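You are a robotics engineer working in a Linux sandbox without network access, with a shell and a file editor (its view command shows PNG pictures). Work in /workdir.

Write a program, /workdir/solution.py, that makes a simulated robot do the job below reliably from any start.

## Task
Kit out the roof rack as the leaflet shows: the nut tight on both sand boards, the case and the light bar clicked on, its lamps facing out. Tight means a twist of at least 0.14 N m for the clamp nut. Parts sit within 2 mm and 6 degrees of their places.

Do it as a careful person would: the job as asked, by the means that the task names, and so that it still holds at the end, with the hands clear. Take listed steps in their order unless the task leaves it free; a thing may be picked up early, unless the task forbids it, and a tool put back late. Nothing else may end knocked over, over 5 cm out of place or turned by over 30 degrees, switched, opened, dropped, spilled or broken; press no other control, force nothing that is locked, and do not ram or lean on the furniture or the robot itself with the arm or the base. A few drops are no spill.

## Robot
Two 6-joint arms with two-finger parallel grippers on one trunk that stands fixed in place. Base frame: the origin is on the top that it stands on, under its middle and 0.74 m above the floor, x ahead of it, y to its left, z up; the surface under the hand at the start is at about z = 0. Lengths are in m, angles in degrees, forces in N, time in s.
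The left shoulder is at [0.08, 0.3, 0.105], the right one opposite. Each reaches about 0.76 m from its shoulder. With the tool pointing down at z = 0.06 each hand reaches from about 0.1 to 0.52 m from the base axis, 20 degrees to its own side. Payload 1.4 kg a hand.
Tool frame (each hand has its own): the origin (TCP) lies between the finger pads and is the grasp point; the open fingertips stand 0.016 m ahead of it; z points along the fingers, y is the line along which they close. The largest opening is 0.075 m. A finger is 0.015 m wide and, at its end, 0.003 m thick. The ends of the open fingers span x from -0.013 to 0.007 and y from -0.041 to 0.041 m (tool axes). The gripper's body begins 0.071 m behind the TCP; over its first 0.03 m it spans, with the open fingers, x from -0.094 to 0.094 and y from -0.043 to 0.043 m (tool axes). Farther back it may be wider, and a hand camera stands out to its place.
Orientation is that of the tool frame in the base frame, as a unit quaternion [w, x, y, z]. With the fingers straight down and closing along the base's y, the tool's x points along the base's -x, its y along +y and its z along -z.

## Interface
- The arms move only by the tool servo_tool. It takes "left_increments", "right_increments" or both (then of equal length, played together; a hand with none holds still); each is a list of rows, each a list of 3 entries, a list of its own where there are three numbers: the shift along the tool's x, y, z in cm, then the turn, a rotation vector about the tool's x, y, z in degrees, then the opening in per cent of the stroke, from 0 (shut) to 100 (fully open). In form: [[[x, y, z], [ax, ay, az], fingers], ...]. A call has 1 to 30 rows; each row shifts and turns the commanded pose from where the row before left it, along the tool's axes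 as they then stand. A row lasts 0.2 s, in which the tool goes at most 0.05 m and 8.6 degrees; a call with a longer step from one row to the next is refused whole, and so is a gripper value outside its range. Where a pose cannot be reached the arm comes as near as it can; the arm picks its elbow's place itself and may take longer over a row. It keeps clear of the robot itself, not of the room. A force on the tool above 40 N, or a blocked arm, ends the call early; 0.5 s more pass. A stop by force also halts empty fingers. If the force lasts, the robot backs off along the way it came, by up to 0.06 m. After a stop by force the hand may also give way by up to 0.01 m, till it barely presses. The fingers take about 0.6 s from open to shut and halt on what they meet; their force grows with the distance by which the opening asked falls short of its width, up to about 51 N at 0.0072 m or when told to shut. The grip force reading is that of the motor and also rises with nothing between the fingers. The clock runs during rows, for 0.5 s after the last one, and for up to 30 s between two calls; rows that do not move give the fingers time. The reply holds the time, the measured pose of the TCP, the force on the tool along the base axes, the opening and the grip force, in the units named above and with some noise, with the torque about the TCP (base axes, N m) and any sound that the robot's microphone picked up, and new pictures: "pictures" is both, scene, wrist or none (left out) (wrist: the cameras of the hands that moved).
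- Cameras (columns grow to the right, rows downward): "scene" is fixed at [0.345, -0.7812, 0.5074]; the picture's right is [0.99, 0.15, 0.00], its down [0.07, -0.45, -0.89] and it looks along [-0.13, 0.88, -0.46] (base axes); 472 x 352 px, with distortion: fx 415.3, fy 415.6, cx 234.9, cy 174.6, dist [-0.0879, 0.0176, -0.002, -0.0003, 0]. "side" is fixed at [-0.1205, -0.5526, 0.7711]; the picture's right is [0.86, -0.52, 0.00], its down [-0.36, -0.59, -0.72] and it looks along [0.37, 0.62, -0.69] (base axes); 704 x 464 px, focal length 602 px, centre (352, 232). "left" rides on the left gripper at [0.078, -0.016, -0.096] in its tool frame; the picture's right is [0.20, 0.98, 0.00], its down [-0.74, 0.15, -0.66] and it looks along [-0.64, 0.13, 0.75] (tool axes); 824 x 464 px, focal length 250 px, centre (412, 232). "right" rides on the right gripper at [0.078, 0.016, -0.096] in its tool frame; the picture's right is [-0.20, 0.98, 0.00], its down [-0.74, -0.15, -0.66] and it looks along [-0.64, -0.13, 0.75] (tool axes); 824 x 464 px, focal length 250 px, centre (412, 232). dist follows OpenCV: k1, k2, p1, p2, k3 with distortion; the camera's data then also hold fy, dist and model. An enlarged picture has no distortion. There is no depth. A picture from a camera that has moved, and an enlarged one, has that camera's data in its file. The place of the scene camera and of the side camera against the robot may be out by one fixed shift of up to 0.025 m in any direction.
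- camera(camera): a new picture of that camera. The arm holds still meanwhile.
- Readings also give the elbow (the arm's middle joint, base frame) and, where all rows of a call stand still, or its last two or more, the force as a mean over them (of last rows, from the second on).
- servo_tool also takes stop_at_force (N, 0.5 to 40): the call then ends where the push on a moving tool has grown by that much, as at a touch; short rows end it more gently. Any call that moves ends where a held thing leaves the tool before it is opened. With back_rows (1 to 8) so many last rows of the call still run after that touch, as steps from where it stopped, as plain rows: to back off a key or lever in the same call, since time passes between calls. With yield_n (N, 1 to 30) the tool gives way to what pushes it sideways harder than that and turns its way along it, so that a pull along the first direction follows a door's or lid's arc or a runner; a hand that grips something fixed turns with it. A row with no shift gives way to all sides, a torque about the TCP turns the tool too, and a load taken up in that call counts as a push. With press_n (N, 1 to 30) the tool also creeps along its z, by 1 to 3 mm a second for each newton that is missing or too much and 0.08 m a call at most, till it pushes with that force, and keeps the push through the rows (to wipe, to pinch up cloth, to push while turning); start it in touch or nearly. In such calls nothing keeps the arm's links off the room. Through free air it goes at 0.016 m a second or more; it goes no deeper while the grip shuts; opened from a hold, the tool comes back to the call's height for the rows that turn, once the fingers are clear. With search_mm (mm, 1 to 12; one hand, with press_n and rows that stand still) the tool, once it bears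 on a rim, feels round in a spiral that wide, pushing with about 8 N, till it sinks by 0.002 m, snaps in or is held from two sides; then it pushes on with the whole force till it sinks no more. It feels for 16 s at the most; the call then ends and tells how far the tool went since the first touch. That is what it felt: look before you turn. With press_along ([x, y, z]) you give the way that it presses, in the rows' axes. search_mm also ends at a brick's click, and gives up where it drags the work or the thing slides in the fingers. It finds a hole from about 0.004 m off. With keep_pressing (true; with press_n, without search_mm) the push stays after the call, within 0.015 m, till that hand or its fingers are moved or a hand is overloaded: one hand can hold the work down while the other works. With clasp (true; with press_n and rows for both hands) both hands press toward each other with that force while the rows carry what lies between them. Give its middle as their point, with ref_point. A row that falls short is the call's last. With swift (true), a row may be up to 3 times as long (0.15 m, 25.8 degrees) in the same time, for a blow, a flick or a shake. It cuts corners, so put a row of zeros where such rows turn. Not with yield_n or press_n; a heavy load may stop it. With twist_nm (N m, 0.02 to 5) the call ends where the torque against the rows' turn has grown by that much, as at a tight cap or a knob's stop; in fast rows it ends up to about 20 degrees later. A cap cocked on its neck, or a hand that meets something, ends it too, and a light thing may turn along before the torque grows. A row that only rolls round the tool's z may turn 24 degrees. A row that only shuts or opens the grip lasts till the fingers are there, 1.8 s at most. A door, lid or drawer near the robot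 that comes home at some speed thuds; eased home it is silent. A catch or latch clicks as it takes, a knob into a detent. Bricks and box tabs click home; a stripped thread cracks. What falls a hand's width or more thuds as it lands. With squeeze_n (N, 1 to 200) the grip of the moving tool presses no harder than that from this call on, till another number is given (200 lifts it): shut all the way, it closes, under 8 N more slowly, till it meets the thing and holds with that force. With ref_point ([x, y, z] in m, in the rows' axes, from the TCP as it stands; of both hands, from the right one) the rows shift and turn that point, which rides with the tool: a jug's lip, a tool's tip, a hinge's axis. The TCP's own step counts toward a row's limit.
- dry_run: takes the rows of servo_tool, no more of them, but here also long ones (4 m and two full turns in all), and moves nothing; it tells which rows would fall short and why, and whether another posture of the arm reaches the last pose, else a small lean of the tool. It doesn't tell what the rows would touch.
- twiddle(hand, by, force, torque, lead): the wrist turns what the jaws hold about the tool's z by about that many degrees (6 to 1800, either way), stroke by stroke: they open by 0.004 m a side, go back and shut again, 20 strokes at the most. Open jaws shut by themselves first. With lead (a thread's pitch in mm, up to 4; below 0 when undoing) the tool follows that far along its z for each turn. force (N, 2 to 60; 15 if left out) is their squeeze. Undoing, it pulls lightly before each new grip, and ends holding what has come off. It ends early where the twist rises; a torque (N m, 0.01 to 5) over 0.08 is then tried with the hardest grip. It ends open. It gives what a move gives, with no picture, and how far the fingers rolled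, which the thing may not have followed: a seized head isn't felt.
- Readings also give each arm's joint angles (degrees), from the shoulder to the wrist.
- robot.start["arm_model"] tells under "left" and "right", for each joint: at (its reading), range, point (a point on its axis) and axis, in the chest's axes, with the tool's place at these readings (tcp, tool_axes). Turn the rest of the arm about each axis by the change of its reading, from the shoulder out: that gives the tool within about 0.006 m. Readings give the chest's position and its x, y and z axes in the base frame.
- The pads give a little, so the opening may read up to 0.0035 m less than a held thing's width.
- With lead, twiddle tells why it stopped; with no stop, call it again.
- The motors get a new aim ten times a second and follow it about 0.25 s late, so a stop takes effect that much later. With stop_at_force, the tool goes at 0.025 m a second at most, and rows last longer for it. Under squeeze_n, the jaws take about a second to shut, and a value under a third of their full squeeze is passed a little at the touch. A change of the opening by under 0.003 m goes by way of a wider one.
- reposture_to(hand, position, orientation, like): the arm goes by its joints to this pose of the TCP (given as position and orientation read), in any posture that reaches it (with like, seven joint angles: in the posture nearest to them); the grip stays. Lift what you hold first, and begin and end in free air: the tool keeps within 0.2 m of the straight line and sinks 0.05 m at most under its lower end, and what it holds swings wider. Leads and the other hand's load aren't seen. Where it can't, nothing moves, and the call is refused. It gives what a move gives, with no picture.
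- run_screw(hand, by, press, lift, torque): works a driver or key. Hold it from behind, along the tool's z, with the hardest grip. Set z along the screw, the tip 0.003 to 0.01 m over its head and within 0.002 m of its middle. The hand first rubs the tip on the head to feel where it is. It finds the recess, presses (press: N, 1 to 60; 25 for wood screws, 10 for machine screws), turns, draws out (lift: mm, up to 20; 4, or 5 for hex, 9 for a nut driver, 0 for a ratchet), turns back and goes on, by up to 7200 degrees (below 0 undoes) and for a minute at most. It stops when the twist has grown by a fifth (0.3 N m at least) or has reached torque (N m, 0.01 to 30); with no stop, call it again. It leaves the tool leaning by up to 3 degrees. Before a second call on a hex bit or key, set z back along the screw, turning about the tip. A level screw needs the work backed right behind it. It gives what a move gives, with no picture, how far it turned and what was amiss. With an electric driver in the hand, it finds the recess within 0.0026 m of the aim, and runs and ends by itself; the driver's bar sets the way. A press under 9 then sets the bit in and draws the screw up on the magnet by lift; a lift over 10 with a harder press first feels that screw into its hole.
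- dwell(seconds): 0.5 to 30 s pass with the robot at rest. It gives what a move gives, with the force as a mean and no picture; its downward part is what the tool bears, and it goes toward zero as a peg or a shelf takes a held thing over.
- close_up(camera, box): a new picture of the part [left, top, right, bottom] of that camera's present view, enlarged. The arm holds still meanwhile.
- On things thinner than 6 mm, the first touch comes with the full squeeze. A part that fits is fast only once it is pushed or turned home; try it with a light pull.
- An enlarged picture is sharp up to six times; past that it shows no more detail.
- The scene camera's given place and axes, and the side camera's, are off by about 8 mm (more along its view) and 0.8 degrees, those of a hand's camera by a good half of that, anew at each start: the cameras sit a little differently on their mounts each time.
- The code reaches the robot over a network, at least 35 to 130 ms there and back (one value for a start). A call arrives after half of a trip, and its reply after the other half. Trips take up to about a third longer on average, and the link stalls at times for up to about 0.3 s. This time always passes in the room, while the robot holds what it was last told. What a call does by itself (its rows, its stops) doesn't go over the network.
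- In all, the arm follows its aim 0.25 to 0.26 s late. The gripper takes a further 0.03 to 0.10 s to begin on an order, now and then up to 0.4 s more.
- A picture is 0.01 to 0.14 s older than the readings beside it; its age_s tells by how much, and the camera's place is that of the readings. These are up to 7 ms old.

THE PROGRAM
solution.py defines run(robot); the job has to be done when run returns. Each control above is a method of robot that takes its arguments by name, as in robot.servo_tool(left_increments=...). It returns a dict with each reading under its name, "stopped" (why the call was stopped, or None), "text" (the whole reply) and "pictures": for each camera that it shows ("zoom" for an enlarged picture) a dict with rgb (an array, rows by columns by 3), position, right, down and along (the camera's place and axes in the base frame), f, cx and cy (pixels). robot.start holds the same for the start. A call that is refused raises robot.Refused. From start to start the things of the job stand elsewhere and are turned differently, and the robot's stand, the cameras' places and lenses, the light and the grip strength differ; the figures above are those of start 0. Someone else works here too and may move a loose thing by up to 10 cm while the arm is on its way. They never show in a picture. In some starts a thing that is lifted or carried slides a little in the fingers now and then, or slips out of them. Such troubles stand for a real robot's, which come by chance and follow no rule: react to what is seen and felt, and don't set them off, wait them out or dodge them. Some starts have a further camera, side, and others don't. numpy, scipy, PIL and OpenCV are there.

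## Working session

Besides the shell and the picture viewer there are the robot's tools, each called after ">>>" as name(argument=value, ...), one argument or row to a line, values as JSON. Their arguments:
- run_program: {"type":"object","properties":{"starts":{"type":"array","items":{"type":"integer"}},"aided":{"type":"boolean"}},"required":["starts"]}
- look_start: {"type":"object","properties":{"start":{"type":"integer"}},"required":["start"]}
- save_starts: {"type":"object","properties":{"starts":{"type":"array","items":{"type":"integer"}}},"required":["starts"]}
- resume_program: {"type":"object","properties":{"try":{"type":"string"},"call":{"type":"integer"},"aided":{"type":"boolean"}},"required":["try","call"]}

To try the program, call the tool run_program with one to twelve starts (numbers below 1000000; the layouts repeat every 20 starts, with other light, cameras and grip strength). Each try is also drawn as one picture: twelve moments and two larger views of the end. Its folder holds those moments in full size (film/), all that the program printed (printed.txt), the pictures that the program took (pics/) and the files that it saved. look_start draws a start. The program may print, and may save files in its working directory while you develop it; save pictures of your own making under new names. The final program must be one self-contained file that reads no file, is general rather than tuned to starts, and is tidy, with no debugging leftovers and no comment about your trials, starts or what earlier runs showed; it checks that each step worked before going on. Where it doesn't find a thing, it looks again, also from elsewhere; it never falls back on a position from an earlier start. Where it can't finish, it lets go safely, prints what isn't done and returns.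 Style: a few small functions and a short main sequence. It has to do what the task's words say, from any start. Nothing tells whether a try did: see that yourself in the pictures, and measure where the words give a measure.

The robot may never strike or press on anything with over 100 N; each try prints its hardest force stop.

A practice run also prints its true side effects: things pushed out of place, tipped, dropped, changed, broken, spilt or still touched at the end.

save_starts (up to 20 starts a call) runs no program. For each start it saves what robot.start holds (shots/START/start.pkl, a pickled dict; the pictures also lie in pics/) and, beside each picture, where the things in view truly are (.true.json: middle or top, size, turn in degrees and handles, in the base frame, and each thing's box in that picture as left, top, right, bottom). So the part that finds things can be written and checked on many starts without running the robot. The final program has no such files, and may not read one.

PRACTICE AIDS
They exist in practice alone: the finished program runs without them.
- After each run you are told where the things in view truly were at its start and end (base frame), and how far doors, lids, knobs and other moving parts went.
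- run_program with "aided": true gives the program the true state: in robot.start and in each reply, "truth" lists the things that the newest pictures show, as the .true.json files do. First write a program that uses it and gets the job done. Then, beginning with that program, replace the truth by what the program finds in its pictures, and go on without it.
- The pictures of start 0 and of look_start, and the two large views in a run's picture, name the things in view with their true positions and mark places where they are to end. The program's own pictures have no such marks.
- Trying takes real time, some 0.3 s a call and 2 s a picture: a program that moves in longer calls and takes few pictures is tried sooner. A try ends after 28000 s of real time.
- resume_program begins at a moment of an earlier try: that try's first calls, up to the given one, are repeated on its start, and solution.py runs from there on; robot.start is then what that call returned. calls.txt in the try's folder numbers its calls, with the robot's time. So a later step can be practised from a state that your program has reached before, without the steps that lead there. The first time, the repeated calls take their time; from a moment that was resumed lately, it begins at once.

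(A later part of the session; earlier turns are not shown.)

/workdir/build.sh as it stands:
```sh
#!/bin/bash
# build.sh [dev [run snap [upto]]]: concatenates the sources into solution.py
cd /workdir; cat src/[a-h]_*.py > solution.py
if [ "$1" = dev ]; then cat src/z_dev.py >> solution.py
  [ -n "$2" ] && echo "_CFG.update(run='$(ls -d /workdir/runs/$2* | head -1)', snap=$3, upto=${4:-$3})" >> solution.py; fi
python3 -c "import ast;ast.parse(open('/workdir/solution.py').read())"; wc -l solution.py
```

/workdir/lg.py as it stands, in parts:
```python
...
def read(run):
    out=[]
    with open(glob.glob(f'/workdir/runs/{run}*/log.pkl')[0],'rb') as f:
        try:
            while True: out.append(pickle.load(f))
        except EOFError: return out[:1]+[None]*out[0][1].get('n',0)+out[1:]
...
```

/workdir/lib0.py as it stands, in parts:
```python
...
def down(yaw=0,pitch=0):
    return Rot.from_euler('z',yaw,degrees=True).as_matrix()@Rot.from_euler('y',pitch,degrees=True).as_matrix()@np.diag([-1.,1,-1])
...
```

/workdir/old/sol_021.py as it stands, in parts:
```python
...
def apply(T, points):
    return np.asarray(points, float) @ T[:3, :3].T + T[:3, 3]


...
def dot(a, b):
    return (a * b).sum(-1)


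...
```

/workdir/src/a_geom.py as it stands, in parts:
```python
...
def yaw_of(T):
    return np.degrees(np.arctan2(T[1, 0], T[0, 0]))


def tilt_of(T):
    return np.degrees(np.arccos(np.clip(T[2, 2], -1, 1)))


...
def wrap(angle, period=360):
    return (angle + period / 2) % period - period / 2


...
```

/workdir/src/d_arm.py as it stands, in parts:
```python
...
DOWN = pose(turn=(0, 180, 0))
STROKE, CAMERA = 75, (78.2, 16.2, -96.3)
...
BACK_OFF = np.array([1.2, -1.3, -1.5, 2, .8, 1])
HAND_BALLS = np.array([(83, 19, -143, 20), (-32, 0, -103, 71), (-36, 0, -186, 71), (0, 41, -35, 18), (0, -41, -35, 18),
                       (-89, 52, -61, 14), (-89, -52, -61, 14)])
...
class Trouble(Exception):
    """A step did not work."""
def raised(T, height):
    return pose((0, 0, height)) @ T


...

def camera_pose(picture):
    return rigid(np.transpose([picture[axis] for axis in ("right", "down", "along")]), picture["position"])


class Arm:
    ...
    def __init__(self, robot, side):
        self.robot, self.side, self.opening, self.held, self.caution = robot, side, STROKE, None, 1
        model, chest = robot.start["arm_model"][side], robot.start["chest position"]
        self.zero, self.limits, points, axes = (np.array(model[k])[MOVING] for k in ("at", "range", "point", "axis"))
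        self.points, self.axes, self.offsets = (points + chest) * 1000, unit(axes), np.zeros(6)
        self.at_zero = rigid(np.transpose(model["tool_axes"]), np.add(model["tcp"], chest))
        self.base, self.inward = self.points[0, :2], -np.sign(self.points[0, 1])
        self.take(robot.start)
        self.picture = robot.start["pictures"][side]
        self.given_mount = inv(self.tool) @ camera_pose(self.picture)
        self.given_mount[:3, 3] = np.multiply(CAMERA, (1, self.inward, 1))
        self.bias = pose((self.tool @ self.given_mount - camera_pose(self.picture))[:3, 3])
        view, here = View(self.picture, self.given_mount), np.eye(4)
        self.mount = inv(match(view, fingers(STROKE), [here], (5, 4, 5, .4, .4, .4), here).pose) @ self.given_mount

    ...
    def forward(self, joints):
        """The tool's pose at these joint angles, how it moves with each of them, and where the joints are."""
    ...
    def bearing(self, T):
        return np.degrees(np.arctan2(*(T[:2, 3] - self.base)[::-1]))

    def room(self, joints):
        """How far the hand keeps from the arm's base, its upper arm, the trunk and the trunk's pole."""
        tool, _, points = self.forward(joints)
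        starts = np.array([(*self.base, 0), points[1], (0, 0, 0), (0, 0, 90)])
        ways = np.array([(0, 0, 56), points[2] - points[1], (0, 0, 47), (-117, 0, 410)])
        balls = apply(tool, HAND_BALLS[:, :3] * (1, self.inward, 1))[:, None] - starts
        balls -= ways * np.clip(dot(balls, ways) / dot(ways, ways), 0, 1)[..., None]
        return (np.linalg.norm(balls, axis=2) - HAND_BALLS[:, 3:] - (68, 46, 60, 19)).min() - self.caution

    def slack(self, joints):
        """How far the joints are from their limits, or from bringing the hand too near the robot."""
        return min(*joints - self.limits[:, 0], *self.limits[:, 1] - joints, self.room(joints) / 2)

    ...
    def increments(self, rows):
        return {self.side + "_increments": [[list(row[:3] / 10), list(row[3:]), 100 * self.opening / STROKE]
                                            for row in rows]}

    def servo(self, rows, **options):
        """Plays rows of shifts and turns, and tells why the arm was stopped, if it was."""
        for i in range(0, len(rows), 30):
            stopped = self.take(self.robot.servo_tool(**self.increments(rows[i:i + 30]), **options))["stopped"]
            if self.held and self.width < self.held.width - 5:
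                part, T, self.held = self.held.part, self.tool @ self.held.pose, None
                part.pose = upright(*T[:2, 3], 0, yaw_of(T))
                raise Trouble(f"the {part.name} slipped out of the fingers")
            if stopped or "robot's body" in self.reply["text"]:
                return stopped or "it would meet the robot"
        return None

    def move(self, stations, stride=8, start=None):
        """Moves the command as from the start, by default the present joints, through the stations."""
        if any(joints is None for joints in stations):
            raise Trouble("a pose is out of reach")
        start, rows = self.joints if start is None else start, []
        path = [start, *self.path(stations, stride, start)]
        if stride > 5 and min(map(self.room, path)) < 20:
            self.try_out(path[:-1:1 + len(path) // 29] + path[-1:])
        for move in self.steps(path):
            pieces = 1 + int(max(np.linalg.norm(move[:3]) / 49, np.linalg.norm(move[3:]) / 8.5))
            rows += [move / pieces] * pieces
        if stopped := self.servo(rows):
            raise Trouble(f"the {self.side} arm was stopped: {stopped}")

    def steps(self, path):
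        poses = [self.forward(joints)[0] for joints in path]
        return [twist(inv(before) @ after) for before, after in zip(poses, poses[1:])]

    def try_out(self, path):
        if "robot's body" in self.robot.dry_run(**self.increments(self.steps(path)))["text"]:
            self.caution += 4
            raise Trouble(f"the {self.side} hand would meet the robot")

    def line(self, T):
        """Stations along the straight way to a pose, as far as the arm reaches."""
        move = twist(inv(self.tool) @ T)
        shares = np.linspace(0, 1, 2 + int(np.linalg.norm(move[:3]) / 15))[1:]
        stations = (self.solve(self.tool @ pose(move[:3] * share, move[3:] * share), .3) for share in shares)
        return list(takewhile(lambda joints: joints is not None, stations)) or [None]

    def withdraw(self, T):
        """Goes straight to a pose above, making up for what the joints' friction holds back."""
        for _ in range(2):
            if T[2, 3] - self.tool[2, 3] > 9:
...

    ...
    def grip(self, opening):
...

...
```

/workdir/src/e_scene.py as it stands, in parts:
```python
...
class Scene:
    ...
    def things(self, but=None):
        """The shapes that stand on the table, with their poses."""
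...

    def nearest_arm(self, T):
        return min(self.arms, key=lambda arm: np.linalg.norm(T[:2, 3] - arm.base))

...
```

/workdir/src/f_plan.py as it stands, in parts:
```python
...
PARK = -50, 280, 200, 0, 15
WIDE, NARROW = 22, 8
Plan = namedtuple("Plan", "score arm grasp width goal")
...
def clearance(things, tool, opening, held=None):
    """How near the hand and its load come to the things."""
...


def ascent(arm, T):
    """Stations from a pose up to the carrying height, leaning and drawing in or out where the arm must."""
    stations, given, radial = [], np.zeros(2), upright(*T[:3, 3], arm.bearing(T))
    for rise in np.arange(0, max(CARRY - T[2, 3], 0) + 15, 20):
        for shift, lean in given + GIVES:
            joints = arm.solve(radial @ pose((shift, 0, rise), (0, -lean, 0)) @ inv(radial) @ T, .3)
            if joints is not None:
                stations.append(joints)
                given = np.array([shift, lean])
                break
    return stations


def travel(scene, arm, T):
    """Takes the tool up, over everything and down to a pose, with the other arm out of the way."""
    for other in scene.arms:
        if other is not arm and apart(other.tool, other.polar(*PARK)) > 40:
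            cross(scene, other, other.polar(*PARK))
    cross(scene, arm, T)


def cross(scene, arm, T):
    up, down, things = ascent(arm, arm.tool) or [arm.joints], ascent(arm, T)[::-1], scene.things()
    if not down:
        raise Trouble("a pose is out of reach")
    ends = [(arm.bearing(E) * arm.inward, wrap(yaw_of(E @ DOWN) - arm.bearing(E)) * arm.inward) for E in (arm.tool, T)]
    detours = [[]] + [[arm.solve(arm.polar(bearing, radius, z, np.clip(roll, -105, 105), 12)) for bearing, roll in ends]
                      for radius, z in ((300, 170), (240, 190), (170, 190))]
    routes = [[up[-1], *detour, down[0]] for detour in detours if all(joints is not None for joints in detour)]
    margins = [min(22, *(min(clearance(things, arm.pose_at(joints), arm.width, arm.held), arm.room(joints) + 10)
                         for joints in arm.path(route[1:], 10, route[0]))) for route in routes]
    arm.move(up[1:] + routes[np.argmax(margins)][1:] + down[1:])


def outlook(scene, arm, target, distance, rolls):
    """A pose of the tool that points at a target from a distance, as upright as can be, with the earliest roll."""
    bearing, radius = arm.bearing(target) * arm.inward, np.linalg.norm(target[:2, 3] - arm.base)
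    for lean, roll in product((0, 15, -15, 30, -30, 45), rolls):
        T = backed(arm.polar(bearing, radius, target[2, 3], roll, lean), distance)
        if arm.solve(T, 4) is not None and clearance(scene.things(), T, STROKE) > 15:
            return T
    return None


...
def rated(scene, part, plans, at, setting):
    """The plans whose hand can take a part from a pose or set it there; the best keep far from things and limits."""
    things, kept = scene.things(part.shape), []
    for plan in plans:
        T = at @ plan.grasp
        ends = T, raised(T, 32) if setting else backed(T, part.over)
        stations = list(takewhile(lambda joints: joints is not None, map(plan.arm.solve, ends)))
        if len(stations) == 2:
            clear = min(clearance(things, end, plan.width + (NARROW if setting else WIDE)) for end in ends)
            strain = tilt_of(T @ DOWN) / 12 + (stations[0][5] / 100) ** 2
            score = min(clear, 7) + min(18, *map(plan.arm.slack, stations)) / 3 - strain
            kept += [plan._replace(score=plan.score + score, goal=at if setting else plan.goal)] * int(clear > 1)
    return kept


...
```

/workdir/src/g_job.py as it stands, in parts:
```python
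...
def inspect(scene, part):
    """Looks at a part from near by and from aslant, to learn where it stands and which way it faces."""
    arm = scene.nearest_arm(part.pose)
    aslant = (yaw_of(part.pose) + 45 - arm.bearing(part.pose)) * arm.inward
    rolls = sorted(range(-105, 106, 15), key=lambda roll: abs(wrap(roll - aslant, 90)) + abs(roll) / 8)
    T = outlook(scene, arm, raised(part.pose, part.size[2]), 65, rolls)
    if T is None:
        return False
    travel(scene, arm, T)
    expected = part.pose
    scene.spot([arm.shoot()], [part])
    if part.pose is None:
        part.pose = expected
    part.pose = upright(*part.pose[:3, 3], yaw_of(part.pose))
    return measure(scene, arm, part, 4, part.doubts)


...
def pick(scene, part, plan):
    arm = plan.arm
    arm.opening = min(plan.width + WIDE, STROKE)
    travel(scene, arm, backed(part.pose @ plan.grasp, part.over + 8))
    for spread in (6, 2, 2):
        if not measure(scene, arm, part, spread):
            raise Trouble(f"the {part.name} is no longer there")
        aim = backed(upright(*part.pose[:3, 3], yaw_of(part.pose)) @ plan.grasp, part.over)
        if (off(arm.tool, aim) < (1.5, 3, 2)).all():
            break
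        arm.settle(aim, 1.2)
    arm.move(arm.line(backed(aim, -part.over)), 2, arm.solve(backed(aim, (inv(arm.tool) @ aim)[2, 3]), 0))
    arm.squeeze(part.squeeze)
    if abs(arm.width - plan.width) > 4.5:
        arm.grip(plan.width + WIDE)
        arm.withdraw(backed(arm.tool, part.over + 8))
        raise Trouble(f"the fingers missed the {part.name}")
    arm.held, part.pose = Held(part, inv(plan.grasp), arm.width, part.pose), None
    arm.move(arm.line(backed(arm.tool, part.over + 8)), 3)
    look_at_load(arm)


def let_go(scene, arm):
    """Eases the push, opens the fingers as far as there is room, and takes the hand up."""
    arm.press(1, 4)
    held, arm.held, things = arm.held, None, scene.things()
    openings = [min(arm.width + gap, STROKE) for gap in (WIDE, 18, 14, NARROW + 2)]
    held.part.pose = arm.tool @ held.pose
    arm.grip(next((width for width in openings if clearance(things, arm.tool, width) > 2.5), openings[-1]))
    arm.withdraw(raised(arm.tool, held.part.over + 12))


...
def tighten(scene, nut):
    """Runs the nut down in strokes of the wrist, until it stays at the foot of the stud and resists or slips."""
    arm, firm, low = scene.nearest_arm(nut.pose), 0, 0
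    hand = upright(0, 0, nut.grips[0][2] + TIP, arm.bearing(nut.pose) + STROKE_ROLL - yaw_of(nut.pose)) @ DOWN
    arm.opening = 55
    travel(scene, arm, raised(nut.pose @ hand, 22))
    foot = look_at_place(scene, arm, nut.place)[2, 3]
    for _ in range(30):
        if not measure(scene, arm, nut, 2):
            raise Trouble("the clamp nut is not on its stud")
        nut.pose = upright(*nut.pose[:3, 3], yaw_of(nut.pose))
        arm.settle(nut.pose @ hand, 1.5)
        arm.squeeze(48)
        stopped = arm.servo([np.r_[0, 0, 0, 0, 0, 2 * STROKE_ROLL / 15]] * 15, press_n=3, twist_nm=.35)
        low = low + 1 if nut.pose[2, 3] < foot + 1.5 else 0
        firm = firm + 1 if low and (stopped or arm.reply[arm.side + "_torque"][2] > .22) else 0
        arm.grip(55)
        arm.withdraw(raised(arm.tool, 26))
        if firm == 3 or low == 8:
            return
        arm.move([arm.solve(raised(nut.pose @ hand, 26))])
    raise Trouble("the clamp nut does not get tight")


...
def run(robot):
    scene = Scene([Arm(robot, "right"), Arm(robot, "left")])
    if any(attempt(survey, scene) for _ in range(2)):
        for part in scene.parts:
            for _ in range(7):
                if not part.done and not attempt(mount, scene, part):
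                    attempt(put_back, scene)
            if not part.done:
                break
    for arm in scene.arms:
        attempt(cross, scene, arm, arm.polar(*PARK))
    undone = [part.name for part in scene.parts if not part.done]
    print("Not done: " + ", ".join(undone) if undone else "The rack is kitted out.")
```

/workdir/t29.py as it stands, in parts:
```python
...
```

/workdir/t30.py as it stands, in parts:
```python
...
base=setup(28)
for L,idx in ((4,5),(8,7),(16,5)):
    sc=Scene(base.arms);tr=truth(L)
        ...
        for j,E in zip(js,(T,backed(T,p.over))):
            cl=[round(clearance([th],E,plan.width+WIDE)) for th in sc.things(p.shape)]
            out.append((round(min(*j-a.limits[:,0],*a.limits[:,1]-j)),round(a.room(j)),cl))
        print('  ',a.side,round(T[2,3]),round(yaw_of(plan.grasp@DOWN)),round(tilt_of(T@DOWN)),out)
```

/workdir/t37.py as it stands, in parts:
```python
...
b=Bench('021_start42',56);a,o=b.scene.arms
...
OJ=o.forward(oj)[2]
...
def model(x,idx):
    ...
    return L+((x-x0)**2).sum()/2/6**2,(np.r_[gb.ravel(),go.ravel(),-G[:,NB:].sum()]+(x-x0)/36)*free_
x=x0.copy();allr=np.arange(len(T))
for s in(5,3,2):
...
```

```bash
cd /workdir; python3 - <<'EOF'
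s=open('t37.py').read()
s=s[:s.index('x=x0.copy()')]+'''
allr=np.arange(len(T));k=len(rows)-len(free)-len(bd)-len(R)-1
def ev(B,O,f):
    x=np.r_[np.ravel(B),np.ravel(O),f];g=model(x,allr)[0];d=g.min((1,2))
    print('bad',np.percentile(d[bad],[50,90,97,99,100]).round(),(d[bad]>7).mean().round(3)*100,'free',np.percentile(d[~bad],[0,.1,1,3]).round(),(d[~bad]<7).mean()*100,np.sort(d[:k])[::3][:6].round(),d[k].round())
sym=lambda *b:[b,(b[0],-b[1],*b[2:])]
for tip in (sym(-10,30,-9,12),sym(-10,30,-9,18)):
 for pole in (19,23):
  B=[(84,20,-130,22),(-40,0,-108,72),(-36,0,-190,71),*sym(0,48,-42,18),*sym(-84,51,-60,20),*tip]
  O=[(60,-300,0,0,0,56,68),(0,0,0,0,0,0,44),(0,0,0,0,0,56,54),(0,0,90,-135,0,410,pole),(60,300,0,0,0,56,84),(*OJ[1],*(OJ[2]-OJ[1]),50)]
  ev(B,O,33)
'''
open('t38.py','w').write(s)
EOF
time python3 t38.py
```

```text
bad [-11.   3.  14.  19.  30.] 5.7 free [-29. -17.  -7.  -3.] 12.581120943952802 [ 3.  3.  5.  5. 13. 13.] 2.0
bad [-14.   1.  13.  18.  30.] 5.1 free [-33. -21. -10.  -6.] 15.294985250737463 [ 3.  3.  5.  5. 13. 13.] 2.0
bad [-11.   2.  13.  19.  30.] 5.1 free [-29. -20.  -8.  -4.] 13.126843657817108 [ 3.  3.  5.  5. 13. 13.] 2.0
bad [-14.  -0.  12.  18.  30.] 4.8 free [-33. -21. -11.  -7.] 15.766961651917406 [ 3.  3.  5.  5. 13. 13.] 2.0
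real	0m6.966s
user	0m6.475s
sys	0m0.426s
```

```bash
cd /workdir; cat replay.py; python3 - <<'EOF'
p='src/d_arm.py';s=open(p).read()
old=s[s.index("HAND_BALLS = "):s.index("Held = ")]
s=s.replace(old,'''HAND_BALLS = np.array([(84, 20, -130, 22), (-40, 0, -108, 72), (-36, 0, -190, 71), (0, 48, -42, 18), (0, -48, -42, 18),
                       (-84, 51, -60, 20), (-84, -51, -60, 20), (-10, 30, -9, 12), (-10, -30, -9, 12)])
BODY_RODS = np.array([(0, 0, 90, -135, 0, 410, 19), (0, 0, 0, 0, 0, 56, 54), (60, -300, 0, 0, 0, 56, 68),
                      (60, 300, 0, 0, 0, 56, 84), (73, 315, 105, 0, 0, 264, 50)])
''')
old=s[s.index("    def room(self"):s.index("    def slack")]
s=s.replace(old,'''    def room(self, joints):
        """How far the hand and the forearm keep from the rest of the robot, and from where they met it."""
        tool, _, points = self.forward(joints)
        tool[1], tool[:, 1], points[:, 1] = tool[1] * self.inward, tool[:, 1] * self.inward, points[:, 1] * self.inward
        hand, upper_arm = apply(tool, HAND_BALLS[:, :3]), np.r_[points[1], points[2] - points[1], 44]
        return min(gap(hand, HAND_BALLS[:, 3:], np.vstack([BODY_RODS, upper_arm])),
                   gap(np.linspace(points[2], points[3], 7), 33, BODY_RODS[:1]),
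                   *(max(2, 4 * np.abs(joints - barred).dot(LEVERS) - 25) for barred in self.barred))

''')
open(p,'w').write(s)
EOF
cat > prof.py <<'EOF'
import sys,os,cProfile,pstats
os.makedirs('/tmp/rp',exist_ok=True);os.chdir('/tmp/rp')
g={};exec(compile(open(sys.argv[1]).read(),'sol','exec'),g)
g['_CFG'].update(run=sys.argv[2],snap=0,upto=int(sys.argv[3]))
pr=cProfile.Profile();pr.enable();g['run'](None);pr.disable()
pstats.Stats(pr).sort_stats('cumtime').print_stats(60)
import resource;print('MB',resource.getrusage(0).ru_maxrss/1024)
EOF
OMP_NUM_THREADS=1 OPENBLAS_NUM_THREADS=1 timeout 570 python3 prof.py /workdir/old/sol_021.py /workdir/runs/021_start48 572 | cut -c1-120 | grep -v "_run\|outer" | head -70
```

```text
"""replay.py run snap upto [python to run with the globals at the end]: replays a logged try offline in /tmp/replay"""
import sys,os,glob,shutil
out=os.environ.get('OUT','/tmp/replay');shutil.rmtree(out,ignore_errors=True);os.makedirs(out);os.chdir(out);g={}
for f in sorted(glob.glob('/workdir/src/*.py')): exec(compile(open(f).read(),os.path.basename(f),'exec'),g)
g['_CFG'].update(run=glob.glob(f'/workdir/runs/{sys.argv[1]}*')[0],snap=int(sys.argv[2]),upto=int(sys.argv[3]))
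init=g['Scene'].__init__
def keep(s,a): init(s,a);g['scene']=s
g['Scene'].__init__=keep
g['run'](None)
if len(sys.argv)>4: exec(open(sys.argv[4]).read(),g)
The rack is kitted out.
         45399896 function calls (45287884 primitive calls) in 385.182 seconds

   Ordered by: cumulative time
   List reduced from 579 to 60 due to restriction <60>

   ncalls  tottime  percall  cumtime  percall filename:lineno(function)
        1    0.000    0.000  385.188  385.188 sol:1379(run)
        1    0.000    0.000  384.942  384.942 sol:1229(run)
       14    0.000    0.000  384.447   27.461 sol:1220(attempt)
      808    0.299    0.000  243.842    0.302 sol:351(match)
       11    0.001    0.000  201.892   18.354 sol:1362(mount)
       11    0.001    0.000  201.872   18.352 sol:1192(mount)
22652/4675    0.053    0.000  181.975    0.039 {built-in method builtins.any}
        2    0.000    0.000  181.963   90.982 sol:1231(<genexpr>)
        1    0.000    0.000  181.952  181.952 sol:985(survey)
     3472   43.779    0.013  158.313    0.046 sol:302(search)
       12    0.039    0.003  143.127   11.927 sol:817(spot)
      360    0.047    0.000  138.248    0.384 sol:851(candidates)
    10641    5.198    0.000   87.671    0.008 sol:261(__init__)
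     2227    4.475    0.002   84.794    0.038 sol:329(refine)
       11    0.006    0.001   81.763    7.433 sol:952(plan_move)
      258    0.317    0.001   81.232    0.315 sol:933(rated)
    10482    0.350    0.000   63.562    0.006 sol:626(solve)
  2019699   63.447    0.000   63.447    0.000 {method 'reduce' of 'numpy.ufunc' objects}
   320316   37.243    0.000   63.371    0.000 sol:166(entry)
    10698    2.515    0.000   61.807    0.006 sol:201(hidden)
     9645    2.586    0.000   55.299    0.006 sol:600(converge)
53134/30375    0.049    0.000   53.610    0.002 {built-in method builtins.max}
        9    0.001    0.000   50.694    5.633 sol:1141(seat)
     2475    0.009    0.000   48.778    0.020 sol:360(<genexpr>)
    79932   13.823    0.000   47.795    0.001 sol:589(forward)
       34    0.000    0.000   44.815    1.318 sol:1073(look_at_both)
       44    0.005    0.000   43.481    0.988 sol:1061(look_at_place)
   825952   33.427    0.000   33.960    0.000 sol:40(apply)
       11    0.002    0.000   28.356    2.578 sol:1130(align)
     7959    0.583    0.000   26.796    0.003 sol:873(clearance)
    31389   12.967    0.000   26.178    0.001 sol:194(pixels)
       58    0.004    0.000   25.376    0.438 sol:1012(measure)
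       11    0.000    0.000   25.263    2.297 sol:1039(find)
       11    0.001    0.000   25.262    2.297 sol:1022(inspect)
        2    0.038    0.019   24.689   12.344 sol:776(find_rack)
    92837    0.328    0.000   24.184    0.000 sol:878(<genexpr>)
162511/97745    0.450    0.000   22.158    0.000 {built-in method builtins.min}
    62498    6.179    0.000   20.877    0.000 sol:31(twist)
       67    0.016    0.000   20.191    0.301 sol:902(cross)
       60    0.002    0.000   19.644    0.327 sol:894(travel)
     7470    0.035    0.000   19.268    0.003 sol:941(<genexpr>)
       11    0.003    0.000   19.173    1.743 sol:1090(pick)
   699647    0.957    0.000   17.355    0.000 {method 'max' of 'numpy.ndarray' objects}
   361428    0.970    0.000   17.348    0.000 sol:36(inv)
        2    0.001    0.000   17.000    8.500 sol:808(find_leaflets)
        9    0.000    0.000   16.642    1.849 sol:1185(check)
    86489    5.036    0.000   16.118    0.000 sol:160(distance)
       47    0.003    0.000   16.040    0.341 sol:1051(look_at_load)
   521647    4.535    0.000   16.013    0.000 sol:15(pose)
    20193    3.397    0.000   15.442    0.001 sol:212(slope)
    18050    1.460    0.000   14.824    0.001 sol:613(room)
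   628036    0.784    0.000   14.370    0.000 {method 'min' of 'numpy.ndarray' objects}
    30891    4.347    0.000   12.842    0.000 sol:198(shows)


MB 367.49609375
```

```bash
cd /workdir; python3 - <<'EOF'
p='src/d_arm.py';s=open(p).read()
def rep(a,b,new):
    global s
    s=s[:s.index(a)]+new+s[s.index(b):]
rep("    def room(self","    def slack",'''    def limbs(self, joints):
        """The middles of the hand's balls and of the joints, mirrored to the robot's right side."""
        (tool, _, points), mirror = self.forward(joints), (1, self.inward, 1)
        return apply(tool, HAND_BALLS[:, :3] * mirror) * mirror, points * mirror

    def room(self, joints):
        """How far the hand and the forearm keep from the rest of the robot, and from poses that were barred."""
        hand, (_, shoulder, elbow, wrist, *_) = self.limbs(joints)
        return min(gap(hand, HAND_BALLS[:, 3:], np.vstack([BODY_RODS, np.r_[shoulder, elbow - shoulder, 44]])),
                   gap(np.linspace(elbow, wrist, 7), 33, BODY_RODS[:1]),
                   *(max(2, np.linalg.norm(hand - barred, axis=1).max() - 25) for barred in self.barred))

    def bar(self, joints):
        self.barred.append(self.limbs(joints)[0])

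''')
s=s.replace("self.held, self.caution = robot, side, STROKE, None, 1","self.held, self.barred = robot, side, STROKE, None, []")
s=s.replace('''def camera_pose(picture):''','''def gap(points, radii, rods):
    """The least distance between balls and rods; a rod is given by its start, its way and its radius."""
    reach, ways = points[:, None] - rods[:, :3], rods[:, 3:6]
    reach -= ways * np.clip(dot(reach, ways) / dot(ways, ways), 0, 1)[..., None]
    return (np.linalg.norm(reach, axis=2) - radii - rods[:, 6]).min()


def camera_pose(picture):''')
s=s.replace('''            if stopped or "robot's body" in self.reply["text"]:
                return stopped or "it would meet the robot"
''','''            if "would meet" in self.reply["text"]:
                self.bar(self.joints)
                raise Trouble(f"the {self.side} arm would meet the robot")
            if stopped:
                return stopped
''')
s=s.replace('''        path = [start, *self.path(stations, stride, start)]
        if stride > 5 and min(map(self.room, path)) < 20:
            self.try_out(path[:-1:1 + len(path) // 29] + path[-1:])
        for move in self.steps(path):''','''        for move in self.steps([start, *self.path(stations, stride, start)]):''')
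rep("    def try_out","    def line",'''    def passes(self, stations):
        """Whether the arm can go through the stations without meeting the robot."""
        path = [self.joints, *self.path(stations, 8, self.joints)]
        rows = self.steps(path[:-1:1 + len(path) // 30] + path[-1:])
        return min(map(self.room, path)) > 35 or "would meet" not in self.robot.dry_run(**self.increments(rows))["text"]

''')
open(p,'w').write(s)

p='src/f_plan.py';s=open(p).read()
s=s.replace('''            if joints is not None:
                stations.append''','''            if joints is not None and (arm.room(joints) > 10 or not rise):
                stations.append''')
s=s.replace('''    arm.move(up[1:] + routes[np.argmax(margins)][1:] + down[1:])
''','''    for _, route in sorted(zip(margins, routes), key=lambda pair: -pair[0]):
        if arm.passes(stations := up[1:] + route[1:] + down[1:]):
            return arm.move(stations)
    arm.bar(down[-1])
    raise Trouble(f"the {arm.side} arm has no free way")
''')
s=s.replace("WIDE, NARROW = 22, 8","GAPS = 22, 18, 14, 10")
s=s.replace('''def ascent(arm, T):''','''def widest(things, tool, width):
    """The opening of the fingers round a part of this width, as wide as the things near by allow."""
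    openings = [min(width + extra, STROKE) for extra in GAPS]
    return next((opening for opening in openings if clearance(things, tool, opening) > 3), openings[-1])


def ascent(arm, T):''')
rep("            clear = min(clearance(things, end","            kept +=",'''            clear = min(clearance(things, end, plan.width + (8 if setting else GAPS[-1])) for end in ends)
            low_view = max(0, T[2, 3] + 60 - (T @ plan.arm.mount)[2, 3]) / (4 if setting else 10)
            strain = tilt_of(T @ DOWN) / 12 + (stations[0][5] / 100) ** 2 + low_view
            score = min(clear - 5 * (not setting), 7) + min(18, *map(plan.arm.slack, stations)) / 3 - strain
''')
open(p,'w').write(s)

p='src/g_job.py';s=open(p).read()
s=s.replace("arm.opening = min(plan.width + WIDE, STROKE)\n","arm.opening = opening = widest(scene.things(part.shape), part.pose @ plan.grasp, plan.width)\n").replace("arm.grip(plan.width + WIDE)","arm.grip(opening)")
rep("    held, arm.held, things = ","    arm.withdraw(raised(arm.tool, held.part.over",'''    held, arm.held = arm.held, None
    held.part.pose = arm.tool @ held.pose
    arm.grip(widest(scene.things(held.part.shape), arm.tool, arm.width))
''')
rep("    arm = scene.nearest_arm(part.pose)\n    aslant","    travel(scene, arm, T)\n    expected",'''    for arm in scene.arms_near(part.pose):
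        aslant = (yaw_of(part.pose) + 45 - arm.bearing(part.pose)) * arm.inward
        rolls = sorted(range(-105, 106, 15), key=lambda roll: abs(wrap(roll - aslant, 90)) + abs(roll) / 8)
        if (T := outlook(scene, arm, raised(part.pose, part.size[2]), 65, rolls)) is not None:
            break
    else:
        return False
''')
s=s.replace("scene.nearest_arm(nut.pose)","scene.arms_near(nut.pose)[0]").replace("scene.nearest_arm(part.pose)","scene.arms_near(part.pose)[0]").replace("for _ in range(7):","for _ in range(10):")
open(p,'w').write(s)
p='src/e_scene.py';s=open(p).read()
s=s.replace("def nearest_arm(self, T):\n        return min(","def arms_near(self, T):\n        return sorted(")
open(p,'w').write(s)
EOF
grep -n "WIDE\|NARROW\|caution\|nearest_arm" src/*.py; sed -i "s/g=load/g=load/" devs.py; time python3 t29.py 1 2 4 8 12 16 18
```

```text
1 clamp nut [212.  40. -69.] 6.5 ('left', array([-0. ,  0. , 18.7,  0. , -0. ,  0. ]))
1 cool box [ 168. -294.  161.] 7.6 ('right', array([ -5.3,   0. ,  32.3, -46.6,   0. , 173.9]))
2 clamp nut [117. 151.  61.] 6.5 ('left', array([  0. ,   0. ,  18.7,  -0. ,  -0. , -90. ]))
4 clamp nut [132. 167. -43.] 6.0 ('left', array([-0. , -0. , 18.7,  0. , -0. , 30. ]))
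4 cool box [ 148. -273.  -68.] -inf None
8 clamp nut [130. -44.  12.] 6.1 ('left', array([ -0. ,   0. ,  18.7,  -0. ,  -0. , -60. ]))
8 cargo case [ 130. -198.   -4.] 8.0 ('right', array([ 6. ,  0. , 29.1,  0. , 34. ,  0. ]))
8 red jerry can [ 145. -270.   95.] -3.3 ('right', array([ -0. ,  -6. ,  44.1,  26.6,  26.6, -87.1]))
12 clamp nut [234. 275.  57.] 6.5 ('left', array([ -0. ,   0. ,  18.7,  -0. ,  -0. , -30. ]))
16 clamp nut [424.  53.  53.] 5.9 ('left', array([-0. ,  0. , 18.7,  0. , -0. ,  0. ]))
16 cargo case [ 168. -225. -100.] 7.9 ('right', array([  0. ,  -0. ,  28.7,   0. ,  -0. , 180. ]))
16 cool box [ 168. -327.   11.] 4.4 ('right', array([ -0. ,  -6.6,  31.9,  29.7,  29.7, -86.4]))
18 clamp nut [ 358.  350. -113.] 6.6 ('left', array([  0. ,  -0. ,  18.7,   0. ,  -0. , 120. ]))
18 cool box [ 95. -17. -50.] 8.6 ('left', array([ 2.2,  0. , 32.3,  0. , 12. ,  0. ]))
18 green jerry can [425. -45.  99.] 4.2 ('left', array([  4. ,  -0. ,  36.4,  34.3,  -0. , 176.7]))
real	1m7.771s
user	0m59.535s
sys	0m0.477s
```

```bash
cd /workdir; python3 - <<'EOF'
p='src/f_plan.py';s=open(p).read()
old=s[s.index("        if len(stations) == 2:"):s.index("    return kept")]
s=s.replace(old,'''        if len(stations) == 2 and (clear := min(clearance(things, end, plan.width + 9) for end in ends)) > 1:
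            clear = clear if setting else max(0, clearance(things, T, min(plan.width + GAPS[0], STROKE)))
            low_view = max(0, T[2, 3] + 60 - (T @ plan.arm.mount)[2, 3]) / (4 if setting else 10)
            strain = tilt_of(T @ DOWN) / 12 + (stations[0][5] / 100) ** 2 + low_view
            score = min(clear, 7) + min(18, *map(plan.arm.slack, stations)) / 3 - strain
            kept.append(plan._replace(score=plan.score + score, goal=at if setting else plan.goal))
''')
open(p,'w').write(s)
EOF
sed -i 's/plan.width+WIDE/plan.width+9/; s/for L,idx in ((4,5),(8,7),(16,5))/for L,idx in ((4,5),(8,7))/' t30.py; sed -i 's/round(a.room(j)),cl))/round(a.room(j)),[round(gap(a.limbs(j)[0][i:i+1],HAND_BALLS[i,3],np.vstack([BODY_RODS,np.r_[a.limbs(j)[1][1],a.limbs(j)[1][2]-a.limbs(j)[1][1],44]]))) for i in (0,3,4,7,8)],min(cl)))/' t30.py; python3 t30.py
```

```text
4 [('cool ', array([ 148., -273.,  -68.])), ('green', array([ 283., -189.,  -44.])), ('red j', array([ 239., -319.,   51.])), ('extin', array([ 468., -135.,   80.]))]
   right 32 90 30 [(18, -6, [-6, 39, 45, 32, 37], 8), (12, 4, [4, 54, 59, 44, 48], 12)]
   right 32 90 34 [(16, -1, [-1, 42, 48, 33, 37], 9), (11, 8, [8, 57, 63, 46, 50], 10)]
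   right 32 90 38 [(15, 3, [3, 45, 50, 34, 38], 6), (9, 11, [11, 61, 66, 48, 52], 5)]
   right 31 90 45 [(12, 9, [9, 49, 55, 35, 39], -2), (7, 17, [17, 66, 71, 51, 55], -2)]
8 [('red j', array([ 145., -270.,   95.])), ('extin', array([ 240., -293.,  -22.]))]
   right 36 -90 22 [(20, -4, [-4, 44, 26, 36, 24], -1), (12, 9, [9, 59, 42, 49, 38], 25)]
   right 36 -90 30 [(17, 3, [3, 49, 32, 38, 26], 4), (9, 15, [15, 68, 52, 54, 44], 22)]
   right 36 -90 34 [(16, 6, [6, 51, 34, 39, 27], 2), (8, 18, [18, 72, 57, 57, 47], 18)]
   right 36 -90 38 [(14, 9, [9, 54, 37, 39, 28], 0), (6, 20, [20, 76, 61, 59, 49], 13)]
   right 35 -90 45 [(11, 13, [13, 57, 41, 40, 29], -3), (4, 24, [24, 81, 67, 63, 53], 4)]
   right 44 -90 22 [(18, -2, [-2, 45, 27, 36, 24], 7), (10, 11, [11, 60, 42, 51, 40], 33)]
   right 44 -90 30 [(15, 4, [4, 50, 33, 38, 26], 9), (7, 16, [16, 68, 52, 55, 45], 29)]
   right 44 -90 34 [(14, 7, [7, 52, 36, 39, 27], 5), (6, 19, [19, 71, 56, 58, 47], 24)]
   right 44 -90 38 [(12, 9, [9, 55, 38, 39, 28], 2), (4, 21, [21, 74, 59, 60, 50], 20)]
   right 43 -90 45 [(9, 13, [13, 58, 42, 40, 29], -2), (2, 24, [24, 79, 64, 63, 53], 11)]
```

```bash
cd /workdir; python3 - <<'EOF'
s=open('t38.py').read()
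s=s[:s.index('for tip in')]+'''
for cam in ((84,20,-130,22),(84,21,-120,22),(83,19,-143,22),(88,20,-110,20)):
  B=[cam,(-40,0,-108,72),(-36,0,-190,71),*sym(0,48,-42,18),*sym(-84,51,-60,20),*sym(-10,30,-9,12)]
  O=[(60,-300,0,0,0,56,68),(0,0,0,0,0,0,44),(0,0,0,0,0,56,54),(0,0,90,-135,0,410,19),(60,300,0,0,0,56,84),(*OJ[1],*(OJ[2]-OJ[1]),50)]
  g=model(np.r_[np.ravel(B),np.ravel(O),33],allr)[0];c=g[:,0,1].copy();g[:,0,1]=99;m=(g.min((1,2))>15)&(c<15)
  print(cam,'bad',np.sort(c[m&bad])[-10:].round(),'free',np.sort(c[m&~bad])[:14].round())
'''
open('t38.py','w').write(s)
EOF
python3 t38.py
```

```text
(84, 20, -130, 22) bad [-1. -1. -0. -0.  2.  2.  3.  3. 13. 14.] free [-5. -5. -5. -3. -2. -2. -2. -1. -1. -0. -0. -0.  0.  0.]
(84, 21, -120, 22) bad [-3. -3. -3. -1. -1. -1. -0.  9. 11. 11.] free [-10.  -9.  -5.  -5.  -5.  -4.  -4.  -4.  -3.  -3.  -3.  -2.  -2.  -2.]
(83, 19, -143, 22) bad [1. 1. 2. 3. 3. 4. 6. 7. 8. 8.] free [-5. -5. -2.  0.  0.  1.  1.  1.  1.  2.  2.  2.  3.  3.]
(88, 20, -110, 20) bad [-6. -5. -5. -4. -3. -3. -2.  6.  7. 10.] free [-16. -12. -11. -10.  -8.  -8.  -8.  -8.  -7.  -7.  -6.  -5.  -5.  -5.]
```

```bash
cd /workdir; python3 t30.py | head -6
```

```text
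4 [('cool ', array([ 148., -273.,  -68.])), ('green', array([ 283., -189.,  -44.])), ('red j', array([ 239., -319.,   51.])), ('extin', array([ 468., -135.,   80.]))]
   right 32 90 30 [(18, -4, [-4, 39, 45, 32, 37], 8), (12, 5, [5, 54, 59, 44, 48], 12)]
   right 32 90 34 [(16, 0, [0, 42, 48, 33, 37], 9), (11, 9, [9, 57, 63, 46, 50], 10)]
   right 32 90 38 [(15, 4, [4, 45, 50, 34, 38], 6), (9, 13, [13, 61, 66, 48, 52], 5)]
   right 31 90 45 [(12, 10, [10, 49, 55, 35, 39], -2), (7, 18, [18, 66, 71, 51, 55], -2)]
8 [('red j', array([ 145., -270.,   95.])), ('extin', array([ 240., -293.,  -22.]))]
```

```bash
cd /workdir; sed -i 's|self.room(joints) / 2)|self.room(joints) / 2 + 2)|; s|\*(max(2, np.linalg|*(max(0, np.linalg|' src/d_arm.py; sed -i 's/arm.solve(T, 4) is not None/arm.solve(T, 5) is not None/' src/f_plan.py; python3 t29.py 4 8; ./build.sh dev; cp solution.py old/sol_023.py
```

```text
4 cool box [ 148. -273.  -68.] 3.2 ('right', array([  0. ,   6.6,  31.9, -29.7,  29.7,  86.4]))
8 cargo case [ 130. -198.   -4.] 8.7 ('right', array([ 6. ,  0. , 29.1,  0. , 34. ,  0. ]))
8 red jerry can [ 145. -270.   95.] 4.1 ('right', array([ -0. ,  -5.3,  44.3,  23.5,  23.5, -87.8]))
1418 solution.py
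```

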